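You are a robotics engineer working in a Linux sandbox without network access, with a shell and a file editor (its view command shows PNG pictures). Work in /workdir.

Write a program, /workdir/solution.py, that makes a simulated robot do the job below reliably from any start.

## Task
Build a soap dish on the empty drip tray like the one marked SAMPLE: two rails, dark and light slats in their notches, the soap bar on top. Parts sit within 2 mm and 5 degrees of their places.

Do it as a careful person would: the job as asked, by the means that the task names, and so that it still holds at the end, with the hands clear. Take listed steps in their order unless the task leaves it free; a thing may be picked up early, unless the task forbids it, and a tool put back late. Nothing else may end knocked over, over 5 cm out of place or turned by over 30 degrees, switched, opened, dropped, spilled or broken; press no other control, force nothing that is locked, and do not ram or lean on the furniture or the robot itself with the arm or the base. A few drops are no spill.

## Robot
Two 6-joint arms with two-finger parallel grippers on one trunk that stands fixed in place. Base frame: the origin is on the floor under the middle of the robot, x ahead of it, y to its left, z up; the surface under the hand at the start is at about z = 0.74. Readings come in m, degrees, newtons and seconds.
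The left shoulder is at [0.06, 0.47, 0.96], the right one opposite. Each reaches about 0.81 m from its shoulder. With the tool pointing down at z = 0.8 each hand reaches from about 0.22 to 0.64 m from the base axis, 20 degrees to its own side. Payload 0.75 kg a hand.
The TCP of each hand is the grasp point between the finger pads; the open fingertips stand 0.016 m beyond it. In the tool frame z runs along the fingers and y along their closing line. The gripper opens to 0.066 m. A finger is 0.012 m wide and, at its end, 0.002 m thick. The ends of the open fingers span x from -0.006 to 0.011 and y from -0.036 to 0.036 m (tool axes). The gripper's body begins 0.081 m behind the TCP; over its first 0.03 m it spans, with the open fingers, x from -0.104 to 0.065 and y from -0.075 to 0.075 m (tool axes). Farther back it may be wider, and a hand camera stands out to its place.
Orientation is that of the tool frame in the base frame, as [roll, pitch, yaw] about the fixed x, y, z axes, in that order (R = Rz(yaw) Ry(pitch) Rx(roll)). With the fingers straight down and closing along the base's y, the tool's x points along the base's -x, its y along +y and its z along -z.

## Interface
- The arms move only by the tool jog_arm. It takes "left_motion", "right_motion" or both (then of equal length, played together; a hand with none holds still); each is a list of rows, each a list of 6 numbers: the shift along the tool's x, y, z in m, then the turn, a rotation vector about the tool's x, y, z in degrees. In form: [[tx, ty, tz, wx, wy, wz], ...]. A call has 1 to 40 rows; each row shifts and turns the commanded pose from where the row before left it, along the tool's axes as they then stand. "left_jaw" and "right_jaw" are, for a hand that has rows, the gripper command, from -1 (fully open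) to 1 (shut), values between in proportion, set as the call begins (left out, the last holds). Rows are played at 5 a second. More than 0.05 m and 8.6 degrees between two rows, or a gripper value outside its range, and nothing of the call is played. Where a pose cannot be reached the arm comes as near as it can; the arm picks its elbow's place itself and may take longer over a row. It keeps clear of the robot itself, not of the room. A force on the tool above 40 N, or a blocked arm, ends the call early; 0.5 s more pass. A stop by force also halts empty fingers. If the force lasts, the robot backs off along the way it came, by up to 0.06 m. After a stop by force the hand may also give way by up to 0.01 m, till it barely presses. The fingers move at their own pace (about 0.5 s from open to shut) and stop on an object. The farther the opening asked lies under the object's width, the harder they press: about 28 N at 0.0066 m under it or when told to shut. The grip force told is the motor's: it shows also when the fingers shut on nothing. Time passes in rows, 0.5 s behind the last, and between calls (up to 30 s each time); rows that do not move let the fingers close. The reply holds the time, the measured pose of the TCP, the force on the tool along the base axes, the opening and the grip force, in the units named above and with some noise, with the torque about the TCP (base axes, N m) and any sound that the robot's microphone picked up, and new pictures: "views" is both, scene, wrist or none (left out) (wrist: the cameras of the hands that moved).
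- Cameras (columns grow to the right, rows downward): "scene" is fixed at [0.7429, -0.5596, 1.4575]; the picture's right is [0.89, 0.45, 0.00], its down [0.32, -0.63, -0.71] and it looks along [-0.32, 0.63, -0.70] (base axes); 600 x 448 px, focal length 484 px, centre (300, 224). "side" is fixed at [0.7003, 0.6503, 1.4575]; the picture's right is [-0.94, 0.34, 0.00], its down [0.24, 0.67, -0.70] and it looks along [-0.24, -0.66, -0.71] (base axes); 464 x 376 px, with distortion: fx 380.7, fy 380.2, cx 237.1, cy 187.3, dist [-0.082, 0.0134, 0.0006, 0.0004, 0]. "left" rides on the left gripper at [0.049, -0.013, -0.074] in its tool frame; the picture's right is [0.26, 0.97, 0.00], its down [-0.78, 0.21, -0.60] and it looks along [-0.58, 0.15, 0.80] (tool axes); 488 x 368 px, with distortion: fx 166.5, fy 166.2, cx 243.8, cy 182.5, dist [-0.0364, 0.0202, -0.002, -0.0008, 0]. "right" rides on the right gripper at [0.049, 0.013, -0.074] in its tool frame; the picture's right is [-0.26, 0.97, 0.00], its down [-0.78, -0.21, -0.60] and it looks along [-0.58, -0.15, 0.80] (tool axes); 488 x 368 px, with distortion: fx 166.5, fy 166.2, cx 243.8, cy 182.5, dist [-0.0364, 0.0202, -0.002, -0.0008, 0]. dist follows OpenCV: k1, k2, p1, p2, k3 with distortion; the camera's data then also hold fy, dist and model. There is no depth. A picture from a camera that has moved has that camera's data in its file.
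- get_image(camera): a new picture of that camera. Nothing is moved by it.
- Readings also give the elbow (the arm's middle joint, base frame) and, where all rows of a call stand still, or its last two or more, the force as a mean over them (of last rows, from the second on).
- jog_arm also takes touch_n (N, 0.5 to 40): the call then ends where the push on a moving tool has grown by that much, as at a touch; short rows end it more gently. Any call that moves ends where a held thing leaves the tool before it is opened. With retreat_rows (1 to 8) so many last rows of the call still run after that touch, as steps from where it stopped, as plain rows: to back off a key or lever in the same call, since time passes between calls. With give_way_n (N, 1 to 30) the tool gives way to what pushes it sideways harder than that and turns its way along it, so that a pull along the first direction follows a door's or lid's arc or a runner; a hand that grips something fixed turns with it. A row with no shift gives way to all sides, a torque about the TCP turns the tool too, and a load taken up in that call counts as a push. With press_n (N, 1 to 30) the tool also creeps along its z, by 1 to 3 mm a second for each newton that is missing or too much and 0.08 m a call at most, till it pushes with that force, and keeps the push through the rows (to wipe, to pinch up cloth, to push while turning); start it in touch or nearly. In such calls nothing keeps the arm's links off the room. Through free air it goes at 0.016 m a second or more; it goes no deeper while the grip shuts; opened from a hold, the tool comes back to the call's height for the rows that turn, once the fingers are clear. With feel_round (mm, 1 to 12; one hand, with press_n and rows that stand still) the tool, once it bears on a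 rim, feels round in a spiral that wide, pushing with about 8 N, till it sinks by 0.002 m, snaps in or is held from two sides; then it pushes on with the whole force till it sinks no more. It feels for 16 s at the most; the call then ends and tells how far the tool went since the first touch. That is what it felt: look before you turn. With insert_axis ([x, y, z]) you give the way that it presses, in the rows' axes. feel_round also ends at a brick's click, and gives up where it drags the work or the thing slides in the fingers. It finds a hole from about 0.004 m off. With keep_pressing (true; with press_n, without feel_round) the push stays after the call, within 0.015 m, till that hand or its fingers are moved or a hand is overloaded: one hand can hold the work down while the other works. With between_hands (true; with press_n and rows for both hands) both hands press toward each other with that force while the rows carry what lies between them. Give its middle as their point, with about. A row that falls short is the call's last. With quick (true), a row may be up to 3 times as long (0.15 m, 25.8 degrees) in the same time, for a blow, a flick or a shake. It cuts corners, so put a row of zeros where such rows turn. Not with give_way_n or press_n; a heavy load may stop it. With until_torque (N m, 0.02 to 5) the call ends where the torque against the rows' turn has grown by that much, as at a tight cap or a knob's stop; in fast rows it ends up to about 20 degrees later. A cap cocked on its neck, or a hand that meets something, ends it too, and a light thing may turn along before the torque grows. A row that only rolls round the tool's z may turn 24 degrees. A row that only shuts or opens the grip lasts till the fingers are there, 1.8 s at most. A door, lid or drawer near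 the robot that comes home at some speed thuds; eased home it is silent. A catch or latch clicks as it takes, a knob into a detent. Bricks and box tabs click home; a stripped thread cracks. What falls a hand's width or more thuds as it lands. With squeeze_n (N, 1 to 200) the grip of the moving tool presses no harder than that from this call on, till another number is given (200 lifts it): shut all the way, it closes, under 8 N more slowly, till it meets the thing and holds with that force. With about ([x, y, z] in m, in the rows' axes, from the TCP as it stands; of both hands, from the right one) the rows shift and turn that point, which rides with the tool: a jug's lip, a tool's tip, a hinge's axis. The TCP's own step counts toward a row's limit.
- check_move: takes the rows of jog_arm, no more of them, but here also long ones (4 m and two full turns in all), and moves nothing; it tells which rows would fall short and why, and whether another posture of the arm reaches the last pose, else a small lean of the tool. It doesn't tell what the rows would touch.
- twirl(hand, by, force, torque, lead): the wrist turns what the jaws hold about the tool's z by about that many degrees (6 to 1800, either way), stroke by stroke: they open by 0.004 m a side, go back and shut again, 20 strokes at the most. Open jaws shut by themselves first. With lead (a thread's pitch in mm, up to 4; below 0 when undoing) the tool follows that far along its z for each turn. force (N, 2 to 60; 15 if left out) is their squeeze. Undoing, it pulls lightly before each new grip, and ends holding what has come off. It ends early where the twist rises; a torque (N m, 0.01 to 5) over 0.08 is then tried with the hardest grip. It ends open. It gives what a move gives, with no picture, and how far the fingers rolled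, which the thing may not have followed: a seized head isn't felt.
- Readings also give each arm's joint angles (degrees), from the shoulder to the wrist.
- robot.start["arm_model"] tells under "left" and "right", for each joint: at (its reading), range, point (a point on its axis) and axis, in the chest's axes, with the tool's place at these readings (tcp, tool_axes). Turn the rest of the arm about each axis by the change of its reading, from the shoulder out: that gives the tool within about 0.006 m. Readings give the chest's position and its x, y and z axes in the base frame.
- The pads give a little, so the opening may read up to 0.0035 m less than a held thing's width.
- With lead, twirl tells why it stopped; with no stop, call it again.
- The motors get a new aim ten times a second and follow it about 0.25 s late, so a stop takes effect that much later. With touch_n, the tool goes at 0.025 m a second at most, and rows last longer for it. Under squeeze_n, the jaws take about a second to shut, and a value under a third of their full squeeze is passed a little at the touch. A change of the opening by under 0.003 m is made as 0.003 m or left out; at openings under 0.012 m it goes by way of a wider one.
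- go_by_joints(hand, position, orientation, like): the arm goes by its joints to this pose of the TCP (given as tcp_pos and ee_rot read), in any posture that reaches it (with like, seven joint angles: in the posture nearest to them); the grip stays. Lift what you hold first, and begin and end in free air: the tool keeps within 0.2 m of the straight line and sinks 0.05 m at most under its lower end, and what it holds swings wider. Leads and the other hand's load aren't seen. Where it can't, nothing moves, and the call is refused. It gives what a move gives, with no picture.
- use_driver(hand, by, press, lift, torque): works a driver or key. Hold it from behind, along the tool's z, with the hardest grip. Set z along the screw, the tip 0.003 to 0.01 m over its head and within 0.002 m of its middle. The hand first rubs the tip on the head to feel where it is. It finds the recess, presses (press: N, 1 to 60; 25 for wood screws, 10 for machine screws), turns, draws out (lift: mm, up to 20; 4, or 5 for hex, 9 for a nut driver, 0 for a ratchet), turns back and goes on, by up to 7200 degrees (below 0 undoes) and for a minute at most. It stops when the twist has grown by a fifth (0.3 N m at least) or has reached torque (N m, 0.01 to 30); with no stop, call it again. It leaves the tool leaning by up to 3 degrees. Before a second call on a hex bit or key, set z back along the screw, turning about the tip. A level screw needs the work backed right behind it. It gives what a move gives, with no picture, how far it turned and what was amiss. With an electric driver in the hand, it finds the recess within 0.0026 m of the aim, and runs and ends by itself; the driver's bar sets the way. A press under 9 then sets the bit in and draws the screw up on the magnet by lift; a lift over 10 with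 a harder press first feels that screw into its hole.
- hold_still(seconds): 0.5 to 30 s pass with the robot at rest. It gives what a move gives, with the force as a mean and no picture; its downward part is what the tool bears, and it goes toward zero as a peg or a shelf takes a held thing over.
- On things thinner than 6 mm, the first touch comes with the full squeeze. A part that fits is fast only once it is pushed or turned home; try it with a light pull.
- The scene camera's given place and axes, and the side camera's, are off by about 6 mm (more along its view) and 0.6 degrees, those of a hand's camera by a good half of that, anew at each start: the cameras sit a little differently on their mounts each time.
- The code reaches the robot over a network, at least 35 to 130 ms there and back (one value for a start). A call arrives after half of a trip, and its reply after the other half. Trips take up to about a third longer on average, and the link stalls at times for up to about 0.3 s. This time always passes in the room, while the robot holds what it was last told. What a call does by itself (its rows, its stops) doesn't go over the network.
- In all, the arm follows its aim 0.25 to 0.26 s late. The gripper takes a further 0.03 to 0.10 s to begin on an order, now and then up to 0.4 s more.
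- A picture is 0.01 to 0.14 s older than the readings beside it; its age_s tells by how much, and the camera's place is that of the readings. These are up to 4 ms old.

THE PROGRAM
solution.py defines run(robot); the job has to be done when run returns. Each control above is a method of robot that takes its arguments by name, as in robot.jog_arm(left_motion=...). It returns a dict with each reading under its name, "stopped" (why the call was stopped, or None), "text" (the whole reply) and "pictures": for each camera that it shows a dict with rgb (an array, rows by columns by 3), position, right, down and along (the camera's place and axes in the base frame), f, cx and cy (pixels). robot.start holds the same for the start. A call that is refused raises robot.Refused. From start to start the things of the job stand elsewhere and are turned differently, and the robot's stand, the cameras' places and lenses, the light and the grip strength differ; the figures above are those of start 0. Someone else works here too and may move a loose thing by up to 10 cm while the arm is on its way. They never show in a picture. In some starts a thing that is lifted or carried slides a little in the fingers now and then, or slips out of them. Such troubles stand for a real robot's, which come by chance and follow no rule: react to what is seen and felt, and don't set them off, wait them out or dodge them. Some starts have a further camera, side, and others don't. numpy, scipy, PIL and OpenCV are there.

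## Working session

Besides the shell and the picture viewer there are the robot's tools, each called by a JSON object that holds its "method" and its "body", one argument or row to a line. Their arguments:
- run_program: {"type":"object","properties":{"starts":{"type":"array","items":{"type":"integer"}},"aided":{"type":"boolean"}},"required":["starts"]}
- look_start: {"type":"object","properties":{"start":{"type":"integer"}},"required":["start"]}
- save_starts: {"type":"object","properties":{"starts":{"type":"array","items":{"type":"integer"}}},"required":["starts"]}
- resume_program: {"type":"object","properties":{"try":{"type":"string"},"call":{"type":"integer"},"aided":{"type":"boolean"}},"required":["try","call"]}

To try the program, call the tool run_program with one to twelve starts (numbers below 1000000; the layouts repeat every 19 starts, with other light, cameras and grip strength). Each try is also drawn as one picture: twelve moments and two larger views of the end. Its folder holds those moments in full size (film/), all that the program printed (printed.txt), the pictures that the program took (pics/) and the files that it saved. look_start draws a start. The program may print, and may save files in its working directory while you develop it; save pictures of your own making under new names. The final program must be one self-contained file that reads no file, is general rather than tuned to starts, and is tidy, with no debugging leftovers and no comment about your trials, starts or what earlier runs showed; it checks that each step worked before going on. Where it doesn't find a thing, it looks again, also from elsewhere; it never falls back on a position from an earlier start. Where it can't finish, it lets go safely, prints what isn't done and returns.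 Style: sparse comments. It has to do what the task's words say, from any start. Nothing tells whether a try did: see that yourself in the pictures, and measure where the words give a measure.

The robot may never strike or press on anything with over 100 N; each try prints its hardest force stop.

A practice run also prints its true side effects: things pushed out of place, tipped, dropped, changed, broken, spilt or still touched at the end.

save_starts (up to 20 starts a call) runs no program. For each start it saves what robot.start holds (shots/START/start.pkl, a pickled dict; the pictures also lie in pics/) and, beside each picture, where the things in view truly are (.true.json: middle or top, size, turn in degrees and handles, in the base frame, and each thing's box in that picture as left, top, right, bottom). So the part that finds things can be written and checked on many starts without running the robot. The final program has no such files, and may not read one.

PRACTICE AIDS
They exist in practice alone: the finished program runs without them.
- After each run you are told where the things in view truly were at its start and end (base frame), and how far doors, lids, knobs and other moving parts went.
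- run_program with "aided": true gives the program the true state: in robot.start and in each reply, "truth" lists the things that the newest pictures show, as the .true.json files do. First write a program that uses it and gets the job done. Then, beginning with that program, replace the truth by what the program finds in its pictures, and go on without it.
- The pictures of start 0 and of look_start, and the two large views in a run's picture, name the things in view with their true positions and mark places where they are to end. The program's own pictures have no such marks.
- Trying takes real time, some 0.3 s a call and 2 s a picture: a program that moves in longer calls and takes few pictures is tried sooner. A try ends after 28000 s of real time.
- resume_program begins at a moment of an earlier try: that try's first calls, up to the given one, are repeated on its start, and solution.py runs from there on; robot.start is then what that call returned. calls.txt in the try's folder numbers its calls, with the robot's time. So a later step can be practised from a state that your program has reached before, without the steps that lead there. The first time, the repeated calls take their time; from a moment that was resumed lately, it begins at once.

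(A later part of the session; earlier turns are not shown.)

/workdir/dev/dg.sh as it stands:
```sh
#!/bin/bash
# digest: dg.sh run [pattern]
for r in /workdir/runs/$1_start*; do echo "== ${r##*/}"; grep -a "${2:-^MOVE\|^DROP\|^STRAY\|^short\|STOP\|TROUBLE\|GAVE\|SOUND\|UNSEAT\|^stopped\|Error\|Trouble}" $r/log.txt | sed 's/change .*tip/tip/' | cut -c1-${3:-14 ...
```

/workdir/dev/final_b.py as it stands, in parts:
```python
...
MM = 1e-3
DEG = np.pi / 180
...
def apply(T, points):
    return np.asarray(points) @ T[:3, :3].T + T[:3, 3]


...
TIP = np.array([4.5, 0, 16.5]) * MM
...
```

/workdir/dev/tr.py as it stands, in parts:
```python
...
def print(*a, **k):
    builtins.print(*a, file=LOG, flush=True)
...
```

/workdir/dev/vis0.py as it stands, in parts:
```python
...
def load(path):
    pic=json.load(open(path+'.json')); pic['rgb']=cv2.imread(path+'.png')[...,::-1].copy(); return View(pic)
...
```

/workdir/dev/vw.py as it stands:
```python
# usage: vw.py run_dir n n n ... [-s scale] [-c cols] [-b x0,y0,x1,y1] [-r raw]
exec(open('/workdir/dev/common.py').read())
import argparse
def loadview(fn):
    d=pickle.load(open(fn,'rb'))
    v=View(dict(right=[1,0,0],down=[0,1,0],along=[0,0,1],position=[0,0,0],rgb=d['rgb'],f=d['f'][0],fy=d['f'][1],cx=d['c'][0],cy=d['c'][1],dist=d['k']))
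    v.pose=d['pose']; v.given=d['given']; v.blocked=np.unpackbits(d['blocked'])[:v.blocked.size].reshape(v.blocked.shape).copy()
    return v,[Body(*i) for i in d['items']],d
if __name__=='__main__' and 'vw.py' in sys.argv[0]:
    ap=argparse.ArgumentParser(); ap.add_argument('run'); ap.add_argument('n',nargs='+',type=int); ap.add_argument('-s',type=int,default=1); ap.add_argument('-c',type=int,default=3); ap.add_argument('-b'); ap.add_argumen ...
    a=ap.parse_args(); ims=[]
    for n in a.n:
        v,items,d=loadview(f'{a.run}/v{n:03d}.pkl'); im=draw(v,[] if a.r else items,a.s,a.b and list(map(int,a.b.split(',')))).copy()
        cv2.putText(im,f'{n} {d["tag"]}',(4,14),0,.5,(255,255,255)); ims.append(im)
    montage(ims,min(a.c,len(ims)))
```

{"method": "run_program", "body": {
  "starts": [1054,1073],
  "aided": true
}}

```text
start 1054: the program ran to its end; ended at 5228 s after 1249 calls; force stops 0; side effects: none; picture: runs/039_start1054/film.png
truly, at the start (base frame, m): notched rail middle [0.383, -0.133, 0.75], turned 18.0 degrees; notched rail middle [0.514, 0.003, 0.75], turned 93.0 degrees; dark slat middle [0.376, 0.299, 0.749], turned 141.0 degrees; light slat middle [0.512, 0.156, 0.749], turned -122.0 degrees; dark slat middle [0.377, 0.203, 0.749], turned -93.0 degrees; light slat middle [0.497, 0.264, 0.749], turned 37.0 degrees; dark slat middle [0.347, -0.007, 0.749], turned -2.0 degrees; spearmint soap bar middle [0.685, 0.319, 0.752], turned -104.0 degrees; rosemary scent bottle middle [0.498, -0.255, 0.788], turned -87.0 degrees; spearmint scent bottle middle [0.588, -0.235, 0.788], turned -86.0 degrees; drip tray middle [0.638, 0.08, 0.748], turned -90.0 degrees
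truly, at the end (base frame, m): notched rail middle [0.669, 0.08, 0.763], turned -90.0 degrees; notched rail middle [0.616, 0.081, 0.759], turned 89.0 degrees; dark slat middle [0.641, 0.081, 0.77], turned -1.0 degrees; light slat middle [0.641, 0.054, 0.773], turned 176.0 degrees; dark slat middle [0.642, 0.133, 0.77], turned 179.0 degrees; light slat middle [0.642, 0.107, 0.77], turned -1.0 degrees; dark slat middle [0.641, 0.028, 0.772], turned 0.0 degrees; spearmint soap bar middle [0.613, 0.302, 0.752], turned -105.0 degrees; rosemary scent bottle middle [0.498, -0.255, 0.788], turned -87.0 degrees; spearmint scent bottle middle [0.588, -0.235, 0.788], turned -86.0 degrees
Trouble('a rail part cannot be found')
seated 0 t 5228.0

start 1073: the program ran to its end; ended at 912 s after 361 calls; force stops 0; side effects: none; picture: runs/039_start1073/film.png
truly, at the start (base frame, m): notched rail middle [0.383, -0.133, 0.75], turned 18.0 degrees; notched rail middle [0.514, 0.003, 0.75], turned 93.0 degrees; dark slat middle [0.376, 0.299, 0.749], turned 141.0 degrees; light slat middle [0.512, 0.156, 0.749], turned -122.0 degrees; dark slat middle [0.377, 0.203, 0.749], turned -93.0 degrees; light slat middle [0.497, 0.264, 0.749], turned 37.0 degrees; dark slat middle [0.347, -0.007, 0.749], turned -2.0 degrees; spearmint soap bar middle [0.685, 0.319, 0.752], turned -104.0 degrees; rosemary scent bottle middle [0.498, -0.255, 0.788], turned -87.0 degrees; drip tray middle [0.638, 0.08, 0.748], turned -90.0 degrees; spearmint scent bottle middle [0.588, -0.235, 0.788], turned -86.0 degrees
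truly, at the end (base frame, m): notched rail middle [0.666, 0.079, 0.758], turned -90.0 degrees; notched rail middle [0.612, 0.08, 0.758], turned 90.0 degrees; dark slat middle [0.639, 0.131, 0.767], turned -1.0 degrees; light slat middle [0.638, 0.053, 0.767], turned 178.0 degrees; dark slat middle [0.638, 0.08, 0.767], turned 179.0 degrees; light slat middle [0.639, 0.105, 0.767], turned -1.0 degrees; dark slat middle [0.638, 0.028, 0.767], turned 179.0 degrees; spearmint soap bar middle [0.638, 0.079, 0.788], turned 90.0 degrees; rosemary scent bottle middle [0.498, -0.255, 0.788], turned -87.0 degrees; spearmint scent bottle middle [0.588, -0.235, 0.788], turned -86.0 degrees
seated 8 t 912.0
```

```bash
cd /workdir; dev/dg.sh 039 | head -70 | cut -c1-150
```

```text
== 039_start1054
MOVE 39 t145 rail [-123  -77] l c0.0 a-11 l38 p0 SEAT [-27   0] r10.0
MOVE 65 t208 rail [-258 -213] r c14.5 a0 l33 p0 STAGE
MOVE 82 t248 rail [-243 -217] l c12.0 a-36 l38 p-5 SEAT [27  0] r22.0
UNSEATED None rail
MOVE 113 t327 rail [26 -1] l c19.9 a-36 l33 p-24 SEAT [27  0] r22.0
TROUBLE None the rail part has slid in the fingers
MOVE 136 t381 rail [-114  -59] l c9.4 a-36 l38 p0 SEAT [27  0] r20.5
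TROUBLE None the dish is not as it was left
MOVE 162 t440 rail [-114  -57] l c9.4 a-36 l38 p0 SEAT [27  0] r20.5
TROUBLE None the dish is not as it was left
MOVE 194 t507 rail [-117  -58] l c7.5 a-36 l38 p0 SEAT [27  0] r19.0
UNSEATED None rail
UNSEATED None rail
MOVE 221 t571 rail [24  2] l c28.3 a-52 l33 p-20 STAGE
MOVE 242 t624 rail [-28   4] l c4.3 a-11 l38 p-5 SEAT [-27   0] r10.0
MOVE 267 t680 rail [-116  -58] l c7.0 a-36 l38 p0 SEAT [27  0] r19.0
MOVE 297 t749 dark [-262  219] l c0.0 a2 l38 p0 SEAT [0 0] r-10.0
TROUBLE None the dish is not as it was left
MOVE 325 t815 dark [-115  -25] l c0.0 a2 l38 p0 SEAT [0 0] r-10.0
TROUBLE None the dish is not as it was left
MOVE 351 t887 dark [-115  -26] l c0.1 a2 l38 p0 SEAT [0 0] r-10.0
TROUBLE None the dish is not as it was left
MOVE 377 t959 dark [-115  -27] l c1.2 a2 l42 p0 SEAT [0 0] r-10.0
MOVE 406 t1036 light [-140  184] l c0.0 a2 l38 p0 SEAT [ 0 26] r-10.0
TROUBLE None the dish is not as it was left
MOVE 432 t1097 light [-114  -27] l c0.0 a2 l38 p0 SEAT [ 0 26] r-10.0
TROUBLE None the dish is not as it was left
MOVE 459 t1170 light [-116  -26] l c0.4 a2 l33 p0 SEAT [ 0 26] r-10.0
TROUBLE None the dish is not as it was left
MOVE 488 t1243 light [-114   37] l c0.8 a2 l38 p0 SEAT [ 0 26] r-10.0
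MOVE 518 t1318 light [-127   78] l c1.6 a2 l38 p0 SEAT [  0 -26] r-10.0
MOVE 545 t1380 dark [-262  122] l c0.0 a2 l38 p0 SEAT [ 0 52] r-10.0
TROUBLE None the dark part has slid in the fingers
MOVE 567 t1417 dark [-275  133] l c0.0 a2 l38 p0 SEAT [ 0 52] r-10.0
TROUBLE None the dish is not as it was left
MOVE 602 t1490 dark [-111   36] l c0.3 a2 l33 p0 SEAT [ 0 52] r-10.0
MOVE 635 t1573 dark [-292  -87] r c9.7 a16 l24 p0 STAGE
MOVE 653 t1619 dark [-275  -90] l c6.7 a2 l38 p-5 SEAT [  0 -52] r-19.0
TROUBLE None the dark part is not where it was seen
MOVE 660 t1647 dark [-277  -75] l c6.2 a-5 l42 p-5 SEAT [  0 -52] r-16.0
UNSEATED, lost None light
UNSEATED, lost None dark
UNSEATED, lost None dark
UNSEATED, lost None light
UNSEATED, lost None dark
UNSEATED, lost None rail
UNSEATED, lost None rail
STRAY rail 220 ('0.50', 'roll 177 pitch 0', 'TRUE [-27.   0.   8.] 89.0 tilt 4 d [1.6 2.4 1. ] 0.6')
STRAY dark 221 ('0.67', 'roll -1 pitch -1', 'TRUE [-1. 52. 19.] 179.0 tilt 4 d [1.6 2.1 0.1] 0.1')
STRAY light 222 ('0.63', 'roll -1 pitch -2', 'TRUE [-1. 26. 19.] -1.0 tilt 4 d [0.9 1.7 0.8] -0.4')
STRAY rail 226 ('0.42', 'roll -9 pitch 2', 'TRUE [-27.   0.   8.] 89.0 tilt 4 d [1.4 2.1 3.8] 1.3')
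STRAY dark 227 ('0.60', 'roll -4 pitch 0', 'TRUE [-1. 52. 19.] 179.0 tilt 4 d [ 1.6  1.9 -1.3] -0.2')
STRAY light 228 ('0.61', 'roll -0 pitch -2', 'TRUE [-1. 26. 19.] -1.0 tilt 4 d [2.4 2.  0.9] -0.4')
TROUBLE None a rail and a dark and a light part cannot be found
STRAY rail 251 ('0.50', 'roll 172 pitch -12', 'TRUE [26. -1. 12.] -90.0 tilt 4 d [-2.3 23.4 20.3] 81.8')
STRAY dark 252 ('0.84', 'roll 1 pitch 4', 'TRUE [-2.  0. 19.] -1.0 tilt 4 d [6.6 3.8 2.5] -0.4')
STRAY light 253 ('0.55', 'roll 13 pitch -4', 'TRUE [-1. 26. 19.] -1.0 tilt 4 d [3.7 6.1 3.3] 6.6')
STRAY rail 257 ('0.43', 'roll -180 pitch 3', 'TRUE [26. -1. 12.] -90.0 tilt 4 d [-6.9 28.5 10.5] 89.0')
STRAY dark 258 ('0.69', 'roll -34 pitch -4', 'TRUE [ -2. -53.  21.] 0.0 tilt 33 d [2.6 2.  1.6] -2.4')
STRAY light 259 ('0.62', 'roll -0 pitch -2', 'TRUE [-1. 26. 19.] -1.0 tilt 4 d [1.7 2.  0.5] -0.3')
TROUBLE None a rail and a light part cannot be found
STRAY rail 282 ('0.47', 'roll 177 pitch 2', 'TRUE [26. -1. 12.] -90.0 tilt 4 d [-5.3 28.3  8.9] 89.4')
STRAY dark 283 ('0.64', 'roll -34 pitch -3', 'TRUE [ -2. -53.  21.] 0.0 tilt 33 d [0.6 2.5 2.3] -1.6')
STRAY light 284 ('0.64', 'roll 0 pitch -2', 'TRUE [-1. 26. 19.] -1.0 tilt 4 d [2.6 2.3 1.1] -0.2')
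STRAY rail 288 ('0.42', 'roll 35 pitch -3', 'TRUE [26. -1. 12.] -90.0 tilt 4 d [ -9.1 -32.9  12.4] 85.5')
STRAY dark 289 ('0.68', 'roll -35 pitch -3', 'TRUE [ -2. -53.  21.] 0.0 tilt 33 d [2.2 1.8 2. ] -2.1')
STRAY light 290 ('0.62', 'roll -1 pitch -2', 'TRUE [-1. 26. 19.] -1.0 tilt 4 d [2.3 1.7 0.6] -0.2')
TROUBLE None a rail and a dark and a light part cannot be found
STRAY rail 313 ('0.55', 'roll -169 pitch 4', 'TRUE [26. -1. 12.] -90.0 tilt 4 d [-2.1 30.6 12.3] 88.7')
```

```bash
cd /workdir; awk '/^MOVE 82/,/^MOVE 221/' runs/039_start1054/log.txt | sed 's/change .*tip/tip/; s/ err \[/ e[/' | cut -c1-165 | head -120
```

```text
MOVE 82 t248 rail [-243 -217] l c12.0 a-36 l38 p-5 SEAT [27  0] r22.0
  held rail agree 0.90 tip [-34.7  -2.1  42.3] lean 38.0 v030 TRUE [-240. -216.    2.] -60.0 tilt 0 d [ 0.2 -1.2  0. ] -0.1
  held rail agree 0.92 tip [-35.6   0.2  17.3] lean 37.8 v031 TRUE [-240. -216.    2.] -60.0 tilt 0 d [-0.1 -1.1  0.5] -0.1
  down miss [ 0.3  0.  -0.1] F [ 1.5 -3.5  2.2] gap 25.9
  shut miss [ 0.  -0.1 -0.2] F [ 0.7 -0.9  4.3] gap 9.1
  held rail agree 0.71 tip [-36.5   0.3   3. ] lean 37.9 v032 TRUE [-240. -216.   31.] -60.0 tilt 5 d [-0.7 -0.8 -0.5] -0.2
  tray left agree 0.89 inn [-0.2  1.3 -0.2  0.  -0.4 -0.1] e[-0.3 -0.1 -0.   2.9  1.3 -2.5] [ 6.4 15.8  0.7] 0.32 v033
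  held rail agree 0.89 tip [-36.1   0.2   2.9] lean 37.8 v034 TRUE [27.  1. 40.] -90.0 tilt 22 d [-0.3  0.9  0.3] 0.2
refit left 22.0 22.0
  tray left agree 0.85 inn [-0.2 -0.1 -0.1  0.1 -0.   0. ] e[-0.3 -0.1 -0.   2.9  1.3 -2.5] [ 6.2 15.9  0.7] 0.32 v035
  held rail agree 0.91 tip [-36.2   0.    2.6] lean 38.2 v036 TRUE [27. -1. 26.] -90.0 tilt 22 d [0.1 1.  1. ] 0.3
  step [2.  4.9 9.4] F [ 1.6 -0.8  3.3] 
  step [-0.3 -0.1  6.3] F [-16.4   6.9   4.1] 
  step [0.4 2.6 6. ] F [-7.7  5.1  5.9] 
  step [-1.9  0.3  3.9] F [19.4 -6.5 -5.5] 
  step [-0.5  0.7  2.4] F [-18.4   9.2   6.7] 
  step [-0.2  1.4  2.4] F [-17.1   9.2   6.2] 
  tray left agree 0.69 inn [-0.5  0.9 -0.2  0.3  0.2 -0.2] e[-0.3 -0.1 -0.1  2.7  1.3 -2.2] [ 6.4 16.3  0.3] 0.3 v037
  tray left agree 0.81 inn [ 0.5 -0.4 -0.1  0.1 -0.  -0. ] e[-0.3 -0.1 -0.2  2.7  1.2 -2.2] [ 6.1 16.5  0.2] 0.28 v038
  seat rail agree 0.28 [-0.2 -0.9 -0.3  0.2 -0.1  0. ] v039 TRUE [24. -1. 13.] -90.0 tilt 21 d [ 2.1  1.2 -3.3] 0.0
  seat rail agree 0.95 [ 0.5 -1.5  3.  23.7 -0.5 -0.1] v040 TRUE [24. -1. 13.] -90.0 tilt 21 d [ 1.5  0.5 -0. ] -0.2
UNSEATED None rail
MOVE 113 t327 rail [26 -1] l c19.9 a-36 l33 p-24 SEAT [27  0] r22.0
  tray left agree 0.80 inn [-0.3  0.1  0.  -0.2 -0.1  0. ] e[-0.3 -0.1 -0.2  2.8  1.3 -2.1] [ 6.8 17.3  0.3] 0.27 v041
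  held rail agree 0.95 tip [-37.6  18.6  39. ] lean 33.0 v042 TRUE [24. -1. 13.] -90.0 tilt 21 d [1.4 0.7 0.3] -0.1
  tray left agree 0.84 inn [ 0.4 -0.6  0.8  0.5 -0.5 -0.1] e[-0.2 -0.1 -0.2  2.9  1.2 -2.2] [ 6.  17.5 -0.6] 0.27 v043
  held rail agree 0.94 tip [-35.9   6.3  15.8] lean 32.7 v044 TRUE [24. -1. 13.] -90.0 tilt 21 d [0.7 0.8 0.2] -0.1
  down miss [ 5.  -1.4  3.7] F [-13.8   5.5   3.9] gap 19.7
  shut miss [ 5.3 -2.5  4.8] F [-5.7  3.7  7. ] gap 9.8
  held rail agree 0.76 tip [-34.3  -0.1   8.5] lean 43.0 v045 TRUE [23. -1. 23.] -87.0 tilt 19 d [3.6 2.7 5.4] 2.4
TROUBLE None the rail part has slid in the fingers
  stage [-116.  -58.] -60
  held rail agree 0.70 tip [-35.3   0.   10.1] lean 46.3 v046 TRUE [-122.  -58.   20.] -60.0 tilt 6 d [4.2 0.5 3.1] 0.2
  tray left agree 0.71 inn [-0.4 -2.1  2.7 -0.2 -0.1 -0.1] e[-0.2 -0.  -0.1  2.9  1.5 -2. ] [ 5.8 17.7 -1.5] 0.25 v047
  tray left agree 0.72 inn [ 1.4 -0.4 -0.  -2.6 -0.1  0.2] e[-0.3 -0.   0.   3.7  1.5 -2.6] [ 7.6 16.4  0.6] 0.3 v048
MOVE 136 t381 rail [-114  -59] l c9.4 a-36 l38 p0 SEAT [27  0] r20.5
  held rail agree 0.73 tip [-35.1   2.5  42.9] lean 38.4 v049 TRUE [-118.  -60.   -1.] -59.0 tilt 0 d [3.5 0.3 2.5] -0.0
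  held rail agree 0.69 tip [-36.5   0.6  17.4] lean 37.8 v050 TRUE [-118.  -60.   -1.] -59.0 tilt 0 d [ 4.1 -0.   2.4] -0.0
  down miss [-0.3 -0.8  0.1] F [ 1.  -1.7 -5.5] gap 26.0
  shut miss [-0.3 -0.4  0.5] F [ 3.9 -2.5 -1.3] gap 9.1
  held rail agree 0.70 tip [-36.1   0.    4.6] lean 37.4 v051 TRUE [-119.  -59.   27.] -59.0 tilt 1 d [ 3.3 -0.7  2.4] 0.2
  tray left agree 0.64 inn [-1.9 -2.4  4.1 -3.3  0.5 -0.2] e[-0.3 -0.   0.   3.7  1.5 -2.6] [ 7.7 16.2  1.2] 0.3 v052
TROUBLE None the dish is not as it was left
  stage [-116.  -58.] -60
  held rail agree 0.72 tip [-36.1   0.1   5.1] lean 41.6 v053 TRUE [-118.  -57.   22.] -60.0 tilt 5 d [ 3.8 -0.2  2.2] 0.3
  tray left agree 0.67 inn [-2.3 -1.4  2.6 -1.1  0.2 -0.3] e[-0.3  0.1  0.1  3.6  1.8 -2.1] [ 8.1 17.6  1.5] 0.29 v054
  tray left agree 0.73 inn [ 3.5  0.1 -2.4 -1.9  0.   0.4] e[-0.3  0.1  0.2  4.1  1.6 -2.7] [10.  16.1  4.3] 0.29 v055
MOVE 162 t440 rail [-114  -57] l c9.4 a-36 l38 p0 SEAT [27  0] r20.5
  held rail agree 0.75 tip [-37.4   1.1  41. ] lean 38.3 v056 TRUE [-117.  -59.   -1.] -60.0 tilt 0 d [3.4 0.6 4.1] 0.4
  held rail agree 0.69 tip [-38.7   1.2  17.9] lean 37.9 v057 TRUE [-117.  -59.   -1.] -60.0 tilt 0 d [3.2 0.7 2.7] 0.4
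  down miss [ 0.3 -0.4 -0.5] F [ 5.6 -4.  -4.8] gap 25.9
  shut miss [ 0.1 -0.6 -0.1] F [ 5.1 -3.  -1.1] gap 9.1
  held rail agree 0.75 tip [-36.2   0.1   3.4] lean 37.9 v058 TRUE [-117.  -59.   30.] -60.0 tilt 1 d [ 3.5 -0.5  2.4] 0.3
  tray left agree 0.66 inn [-3.  -2.   5.  -2.8  0.6 -0.4] e[-0.2  0.4  0.4  3.5  2.4 -1.2] [13.4 18.7  5.9] 0.24 v059
  held rail agree 0.89 tip [-36.4  -0.7   3.7] lean 38.2 v060 TRUE [23.  3. 40.] -90.0 tilt 22 d [ 3.4 -0.2 -1.3] 0.1
refit left 20.5 20.5
  tray left agree 0.64 inn [ 0.5 -0.3  0.3 -1.5  0.3  0.2] e[-0.2  0.4  0.4  3.5  2.4 -1.2] [13.4 18.7  5.9] 0.24 v061
TROUBLE None the dish is not as it was left
  stage [-116.  -58.] -60
  held rail agree 0.74 tip [-36.1   0.2   3.1] lean 38.0 v062 TRUE [-118.  -61.   29.] -60.0 tilt 2 d [ 2.3  3.6 -1.9] 0.2
  tray left agree 0.68 inn [ 1.3  1.1 -2.2 -0.1  0.   0.3] e[-0.2  0.4  0.4  3.6  2.2 -1.5] [13.6 18.4  7.1] 0.23 v063
  tray left agree 0.74 inn [ 6.9 -1.1 -3.7 -1.9 -0.2  1. ] e[-0.1  0.4  0.6  4.1  1.5 -2.2] [14.6 17.2 10.9] 0.18 v064
MOVE 194 t507 rail [-117  -58] l c7.5 a-36 l38 p0 SEAT [27  0] r19.0
  held rail agree 0.77 tip [-39.5  -0.7  42.2] lean 38.1 v065 TRUE [-118.  -62.   -1.] -60.0 tilt 0 d [3.8 0.4 3.9] 0.3
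  held rail agree 0.69 tip [-37.4  -0.6  17.4] lean 38.0 v066 TRUE [-118.  -62.   -1.] -60.0 tilt 0 d [4.  0.8 3.3] 0.4
  down miss [-0.1  0.3  0.8] F [-6.8  3.9  5.7] gap 26.0
  shut miss [1.2 0.8 1.1] F [-6.1  4.3  4.5] gap 9.1
  held rail agree 0.79 tip [-36.9   0.4   4. ] lean 37.9 v067 TRUE [-117.  -61.   28.] -60.0 tilt 1 d [3.7 0.2 3.6] 0.2
  tray left agree 0.66 inn [-4.6 -2.1  5.6 -2.2  0.6 -0.2] e[-0.   0.7  0.7  3.5  2.1 -1.2] [16.5 20.4 11.4] 0.15 v068
  held rail agree 0.93 tip [-37.1  -0.5   5. ] lean 40.4 v069 TRUE [24.  5. 38.] -89.0 tilt 21 d [ 2.8  0.1 -1.6] 0.1
refit left 19.0 19.0
  tray left agree 0.66 inn [ 0.3 -0.4  0.5 -0.7  0.2  0.1] e[ 0.   0.8  0.7  3.4  2.2 -0.9] [17.6 20.8 11.8] 0.13 v070
  held rail agree 0.92 tip [-36.9  -0.2   4. ] lean 40.8 v071 TRUE [25.  0. 30.] -90.0 tilt 22 d [ 2.3  0.1 -1. ] 0.0
  step [0.4 5.7 7.4] F [-17.1   6.2   4.4] 
  step [-1.  -0.7  3.5] F [-16.5   6.4   3.7] 
  step [-0.3  1.3  2.2] F [-18.8  10.2   5.8] 
  step [-0.1  1.8  2.3] F [-8.4  4.8  5.8] 
  tray left agree 0.51 inn [ 2.   3.3 -1.4  0.8 -1.3 -0.1] e[ 0.   0.8  0.7  3.4  2.2 -0.9] [17.6 20.8 11.8] 0.13 v072
  tray left agree 0.58 inn [ 9.7 -0.7 -5.1 -2.1 -0.8  0.6] e[ 0.   0.8  0.7  3.4  2.2 -0.9] [17.6 20.8 11.8] 0.13 v073
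  seat rail agree 0.63 [-1.3 -0.7 -0.5  0.3  0.3 -0.2]  TRUE [-28.   0.   8.] 89.0 tilt 4 d [0.3 1.8 1.5] -0.2
UNSEATED None rail
  seat rail agree 0.18 [-0.1 -1.   0.2  0.  -0.2  0.2] v074 TRUE [23.  0. 14.] -91.0 tilt 26 d [ 3.  -0.4 -3.8] 0.2
  seat rail agree 0.81 [-2.1 -3.3  1.7 25.   0.1 -0.2] v075 TRUE [23.  0. 14.] -91.0 tilt 26 d [ 0.8  1.7 -2.3] -0.2
UNSEATED None rail
MOVE 221 t571 rail [24  2] l c28.3 a-52 l33 p-20 STAGE
```

```bash
cd /workdir; cat > /tmp/q4.py <<'E'
import pickle, numpy as np, glob
np.set_printoptions(precision=1, suppress=True, linewidth=170)
exec(''.join(open(f).read() for f in sorted(glob.glob('src/[a-z]_*.py'))))
for n in (34,36,42,44,45):
    d=pickle.load(open('runs/039_start1054/v%03d.pkl'%n,'rb')); h=d['hands'][0]
    t=[t for t in d['truth'] if t['name']=='drip tray']
    print(n,d['tag'],d['call'],'q',h[1]/DEG,'F',h[7],'tip',(apply(h[2],TIP)-d['tray'][:3,3])/MM, t and (t[0]['centre'],t[0]['tilt']))
print(np.load('runs/039_start1054/lags.npy')[14:40])
E
python3 /tmp/q4.py; for r in runs/03[14569]_start*; do s=${r##*start}; n=$(grep -a -c "^UNSEATED.*\(rail\|dark\|light\)" $r/log.txt); [ $n -gt 0 ] && echo "$r layout $((s%19)) unseated $n"; done; echo; grep -a -H "down miss" runs/03[14569]_start*/log.txt | sed 's/runs.//; s/.log.txt//' | awk -F'[][]' '{split($2,a," "); m=sqrt(a[1]^2+a[2]^2); if(m>2.4||a[3]>2||a[3]<-2) print $0; n++} END{print n" picks"}'
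```

```text
34 held 96 q [23.  64.1 43.9 37.6 44.  84.9] F [-6.7  2.8  3.1] tip [25.9 37.8 42.8] ([0.639, 0.079, 0.748], 0)
36 held 98 q [23.3 65.7 43.4 37.7 42.8 84.4] F [-12.7   5.9   3.6] tip [26.1 36.  29.5] ([0.639, 0.079, 0.748], 0)
42 held 116 q [24.7 61.3 45.6 29.6 41.7 90.8] F [ 3.1 -1.3  3.3] tip [27.7 37.4 56.2] ([0.639, 0.079, 0.748], 0)
44 held 118 q [24.9 63.6 45.9 30.9 39.8 88.9] F [-3.1  1.9  3.3] tip [24.5 35.8 29.8] ([0.639, 0.079, 0.748], 0)
45 held 122 q [25.  62.3 46.3 31.1 41.  89.2] F [10.9 -4.5 -6.4] tip [21.4 33.3 41.1] ([0.642, 0.08, 0.752], 6)
[[-0.1 -1.4  0.7 45.3]
 [-0.8  0.5 -1.2 88.9]
 [ 0.8  0.1 -1.6 86. ]
 [ 2.1 -0.7  1.4 85.8]
 [-0.3 -0.8  0.1 85.8]
 [ 1.3  0.5 -1.1 88.8]
 [ 0.5  2.3 -1.  87.1]
 [ 0.   0.6 -1.9 86.2]
 [-0.1  0.6 -1.6 86.2]
 [ 0.3 -0.4 -0.5 86.3]
 [ 1.5 -1.4  4.2 43.7]
 [-2.1 -0.2 -3.8 43.8]
 [ 2.9  0.   2.4 43. ]
 [ 0.4 -0.4 -0.4 43.4]
 [-1.7  0.8 -1.2 87.2]
 [-0.3  0.6 -0.7 86.6]
 [-0.1  0.3  0.8 86. ]
 [ 0.2  0.3  2.3 43.3]
 [ 0.6 -0.1  2.3 43.8]
 [-0.3  0.1  0.1 43.4]
 [ 0.3  0.7 -0.1 46.8]
 [ 0.5 -0.1 -0.  44.5]
 [ 0.5 -1.  -1.7 88.3]
 [ 0.3 -0.6 -0.3 39.6]
 [ 1.6 -0.5  0.7 42.2]
 [-1.5  0.7 -1.1 51.4]]
runs/031_start32 layout 13 unseated 1
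runs/031_start58 layout 1 unseated 1
runs/031_start61 layout 4 unseated 2
runs/034_start66 layout 9 unseated 3
runs/034_start72 layout 15 unseated 1
runs/035_start104 layout 9 unseated 1
runs/036_start28 layout 9 unseated 1
runs/036_start47 layout 9 unseated 1
runs/036_start711 layout 8 unseated 1
runs/039_start1054 layout 9 unseated 10
runs/039_start1073 layout 9 unseated 1

031_start32:  down miss [0.1 4.8 1.4] F [3.1 3.2 2.3] gap 21.0
031_start33:  down miss [-0.9 -0.9 -2.5] F [ -6.5 -13.8   4. ] gap 65.7
031_start58:  down miss [0.1 6.1 4.6] F [-14.3 -15.3   3.8] gap 21.3
034_start66:  down miss [3.9 0.2 2.5] F [-15.7   6.7   4.3] gap 20.0
034_start66:  down miss [-0.2 -4.9  0.7] F [ 1.6 -1.3  1.7] gap 21.2
034_start72:  down miss [-0.5 -3.9  0.8] F [ -9.9 -12.9   4.7] gap 21.2
036_start47:  down miss [-0.3 -7.6  5.9] F [ 7.4 -8.2  7.1] gap 20.1
036_start60:  down miss [ 1.4 -1.1  2.7] F [ 5.7 -7.1 -7. ] gap 25.9
039_start1054:  down miss [ 5.  -1.4  3.7] F [-13.8   5.5   3.9] gap 19.7
039_start1054:  down miss [ 6.5 -0.2  3.2] F [-11.4   3.6   2.6] gap 20.2
039_start1054:  down miss [ 2.4 -0.5  0.8] F [18.8 -8.9 -4.7] gap 20.0
039_start1054:  down miss [ 0.4 -1.3  5.3] F [-0.1 -2.6 17.5] gap 27.1
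039_start1054:  down miss [ 0.5 -0.6  5.1] F [ 3.9 -3.6 27.2] gap 27.4
039_start1054:  down miss [ 0.9 -1.1  5.3] F [ 6.5 -1.9 13.5] gap 27.2
039_start1073:  down miss [ 0.  -4.6  4.5] F [-6.7  5.1 10.6] gap 20.3
460 picks
```

```bash
cd /workdir; python3 dev/vw.py runs/039_start1054 38 44 45 48 -c 2 -r -s 1; python3 - <<'E'
import cv2
im=cv2.imread('/workdir/dev/z.png'); cv2.imwrite('/workdir/dev/z.png',cv2.resize(im,None,fx=1.3,fy=1.3))
E
```

```text
(no output)
```

View /workdir/dev/z.png

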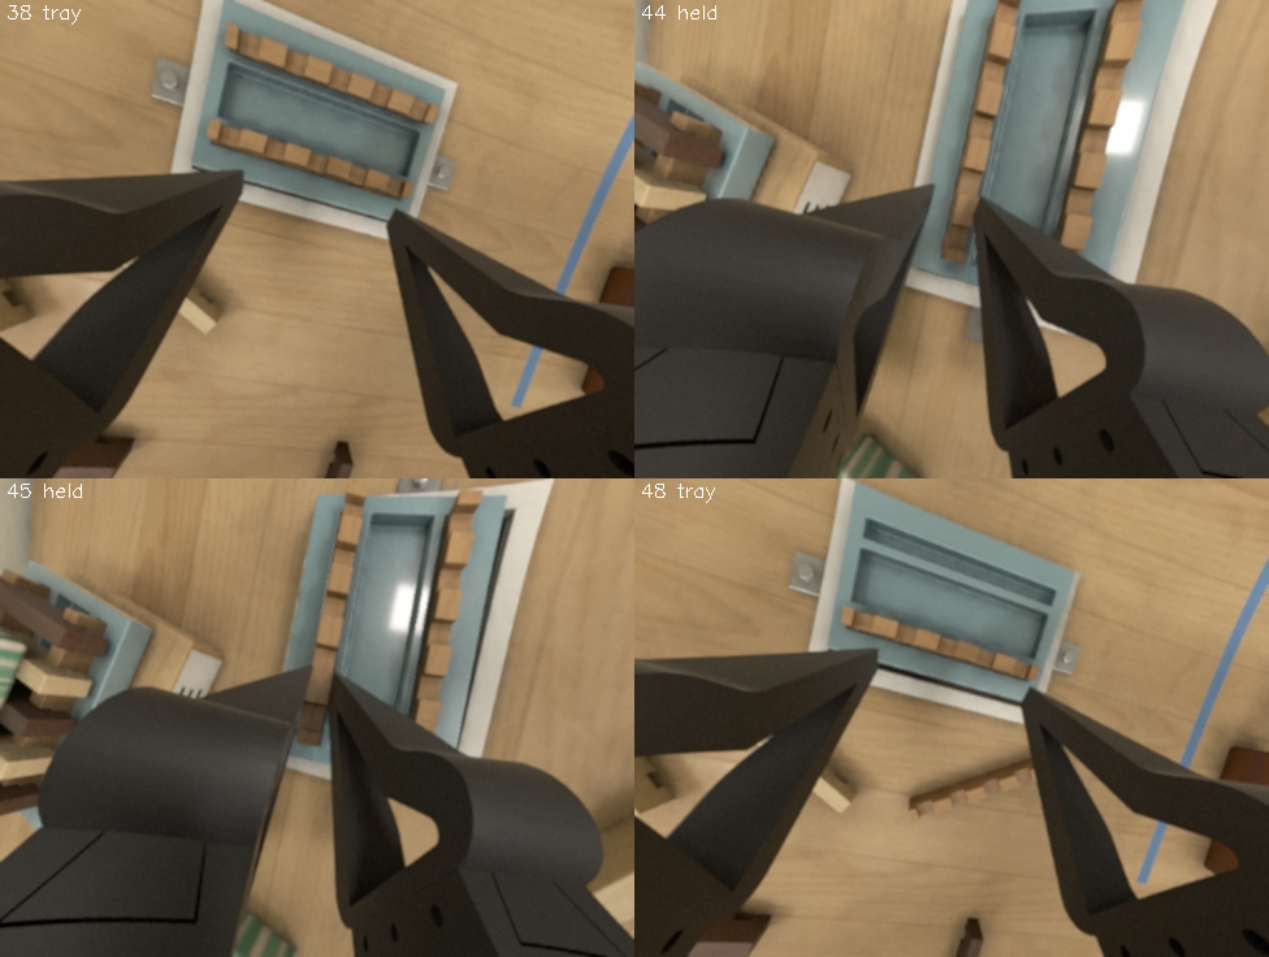

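```bash
cd /workdir; ls; ls src dev; wc -l src/*; cat dev/final.sh; cat dev/build.sh
```

```text
dev
pics
runs
shots
solution.py
src
src_035
src_v1
start0
dev:
an12.py
an3.py
an3b.py
ba.py
build.sh
cal1.pkl
cal1.py
cal1b.pkl
cal1b.py
cal2.py
cal3.pkl
cal3.py
cal4.py
common.py
dg.sh
e1.py
e2.py
e3.py
e4.py
e5.py
e6.py
e7.py
final.sh
final_a.py
final_b.py
fing.pkl
fing.py
fing2.py
geo.py
geo2.py
geo3.py
k0.py
lib0.py
m0.png
m12.png
m18.png
m6.png
mk.py
mont.py
plan_test.py
plot.py
pt.py
show.py
soap.py
soapcases.pkl
t1.py
t10.py
t11.py
t12.py
t13.py
t14.py
t15.py
t16.py
t17.py
t18.py
t19.py
t2.py
t20.py
t21.py
t22.py
t23.py
t24.py
t25.py
t26.py
t27.py
t3.py
t30.py
t31.py
t32.py
t33.py
t34.py
t35.py
t36.py
t4.py
t40.py
t41.py
t42.py
t43.py
t44.py
t45.py
t46.py
t47.py
t48.py
t49.py
t5.py
t50.py
t6.py
t60.py
t61.py
t62.py
t63.py
t64.py
t7.py
t8.py
t9.py
tr.py
true_cams.pkl
vis0.py
vw.py
x1.py
x10.py
x11.py
x2.py
x3.py
x4.py
x5.py
x6.py
x7.py
x8.py
x9.py
z.png
z.py
z2.png

src:
a_geom.py
b_vis.py
c_arm.py
d_plan.py
e_find.py
f_world.py
g_plan.py
h_job.py
  198 src/a_geom.py
  307 src/b_vis.py
  185 src/c_arm.py
  134 src/d_plan.py
  238 src/e_find.py
  194 src/f_world.py
  165 src/g_plan.py
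  489 src/h_job.py
 1910 total
#!/bin/bash
cd /workdir; cat src/[a-z]_*.py | grep -v '^ *trace(' > solution.py
python3 - <<'P'
import ast,re,collections
s=open('solution.py').read(); t=ast.parse(s)
words=collections.Counter(re.findall(r'[A-Za-z_]\w*',s))
names=[n.name for n in ast.walk(t) if isinstance(n,(ast.FunctionDef,ast.ClassDef))]
names+=[n.id for a in t.body if isinstance(a,ast.Assign) for n in ast.walk(a) if isinstance(n,ast.Name) and isinstance(n.ctx,ast.Store)]
names+=[x.asname or x.name for a in t.body if isinstance(a,(ast.Import,ast.ImportFrom)) for x in a.names]
print('unused globals',[n for n in set(names) if words[n]<2])
for f in ast.walk(t):
    if isinstance(f,ast.FunctionDef):
        st={n.id for n in ast.walk(f) if isinstance(n,ast.Name) and isinstance(n.ctx,ast.Store)}|{a.arg for a in f.args.args}
        ld={n.id for n in ast.walk(f) if isinstance(n,ast.Name) and isinstance(n.ctx,ast.Load)}
        u=st-ld-{'_','self'}
        if u: print('unused locals',f.name,u)
at=collections.Counter(n.attr for n in ast.walk(t) if isinstance(n,ast.Attribute) and isinstance(n.ctx,ast.Load))
print('unused attributes',{n.attr for n in ast.walk(t) if isinstance(n,ast.Attribute) and isinstance(n.ctx,ast.Store)}-set(at))
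print(len(s.split('\n')),'lines; longest',max(map(len,s.split('\n'))), 'trace' in s, 'truth"' in s)
P
#!/bin/bash
cd /workdir; cat src/[a-z]_*.py "$@" > solution.py; python -c "import ast;ast.parse(open('solution.py').read())"
```

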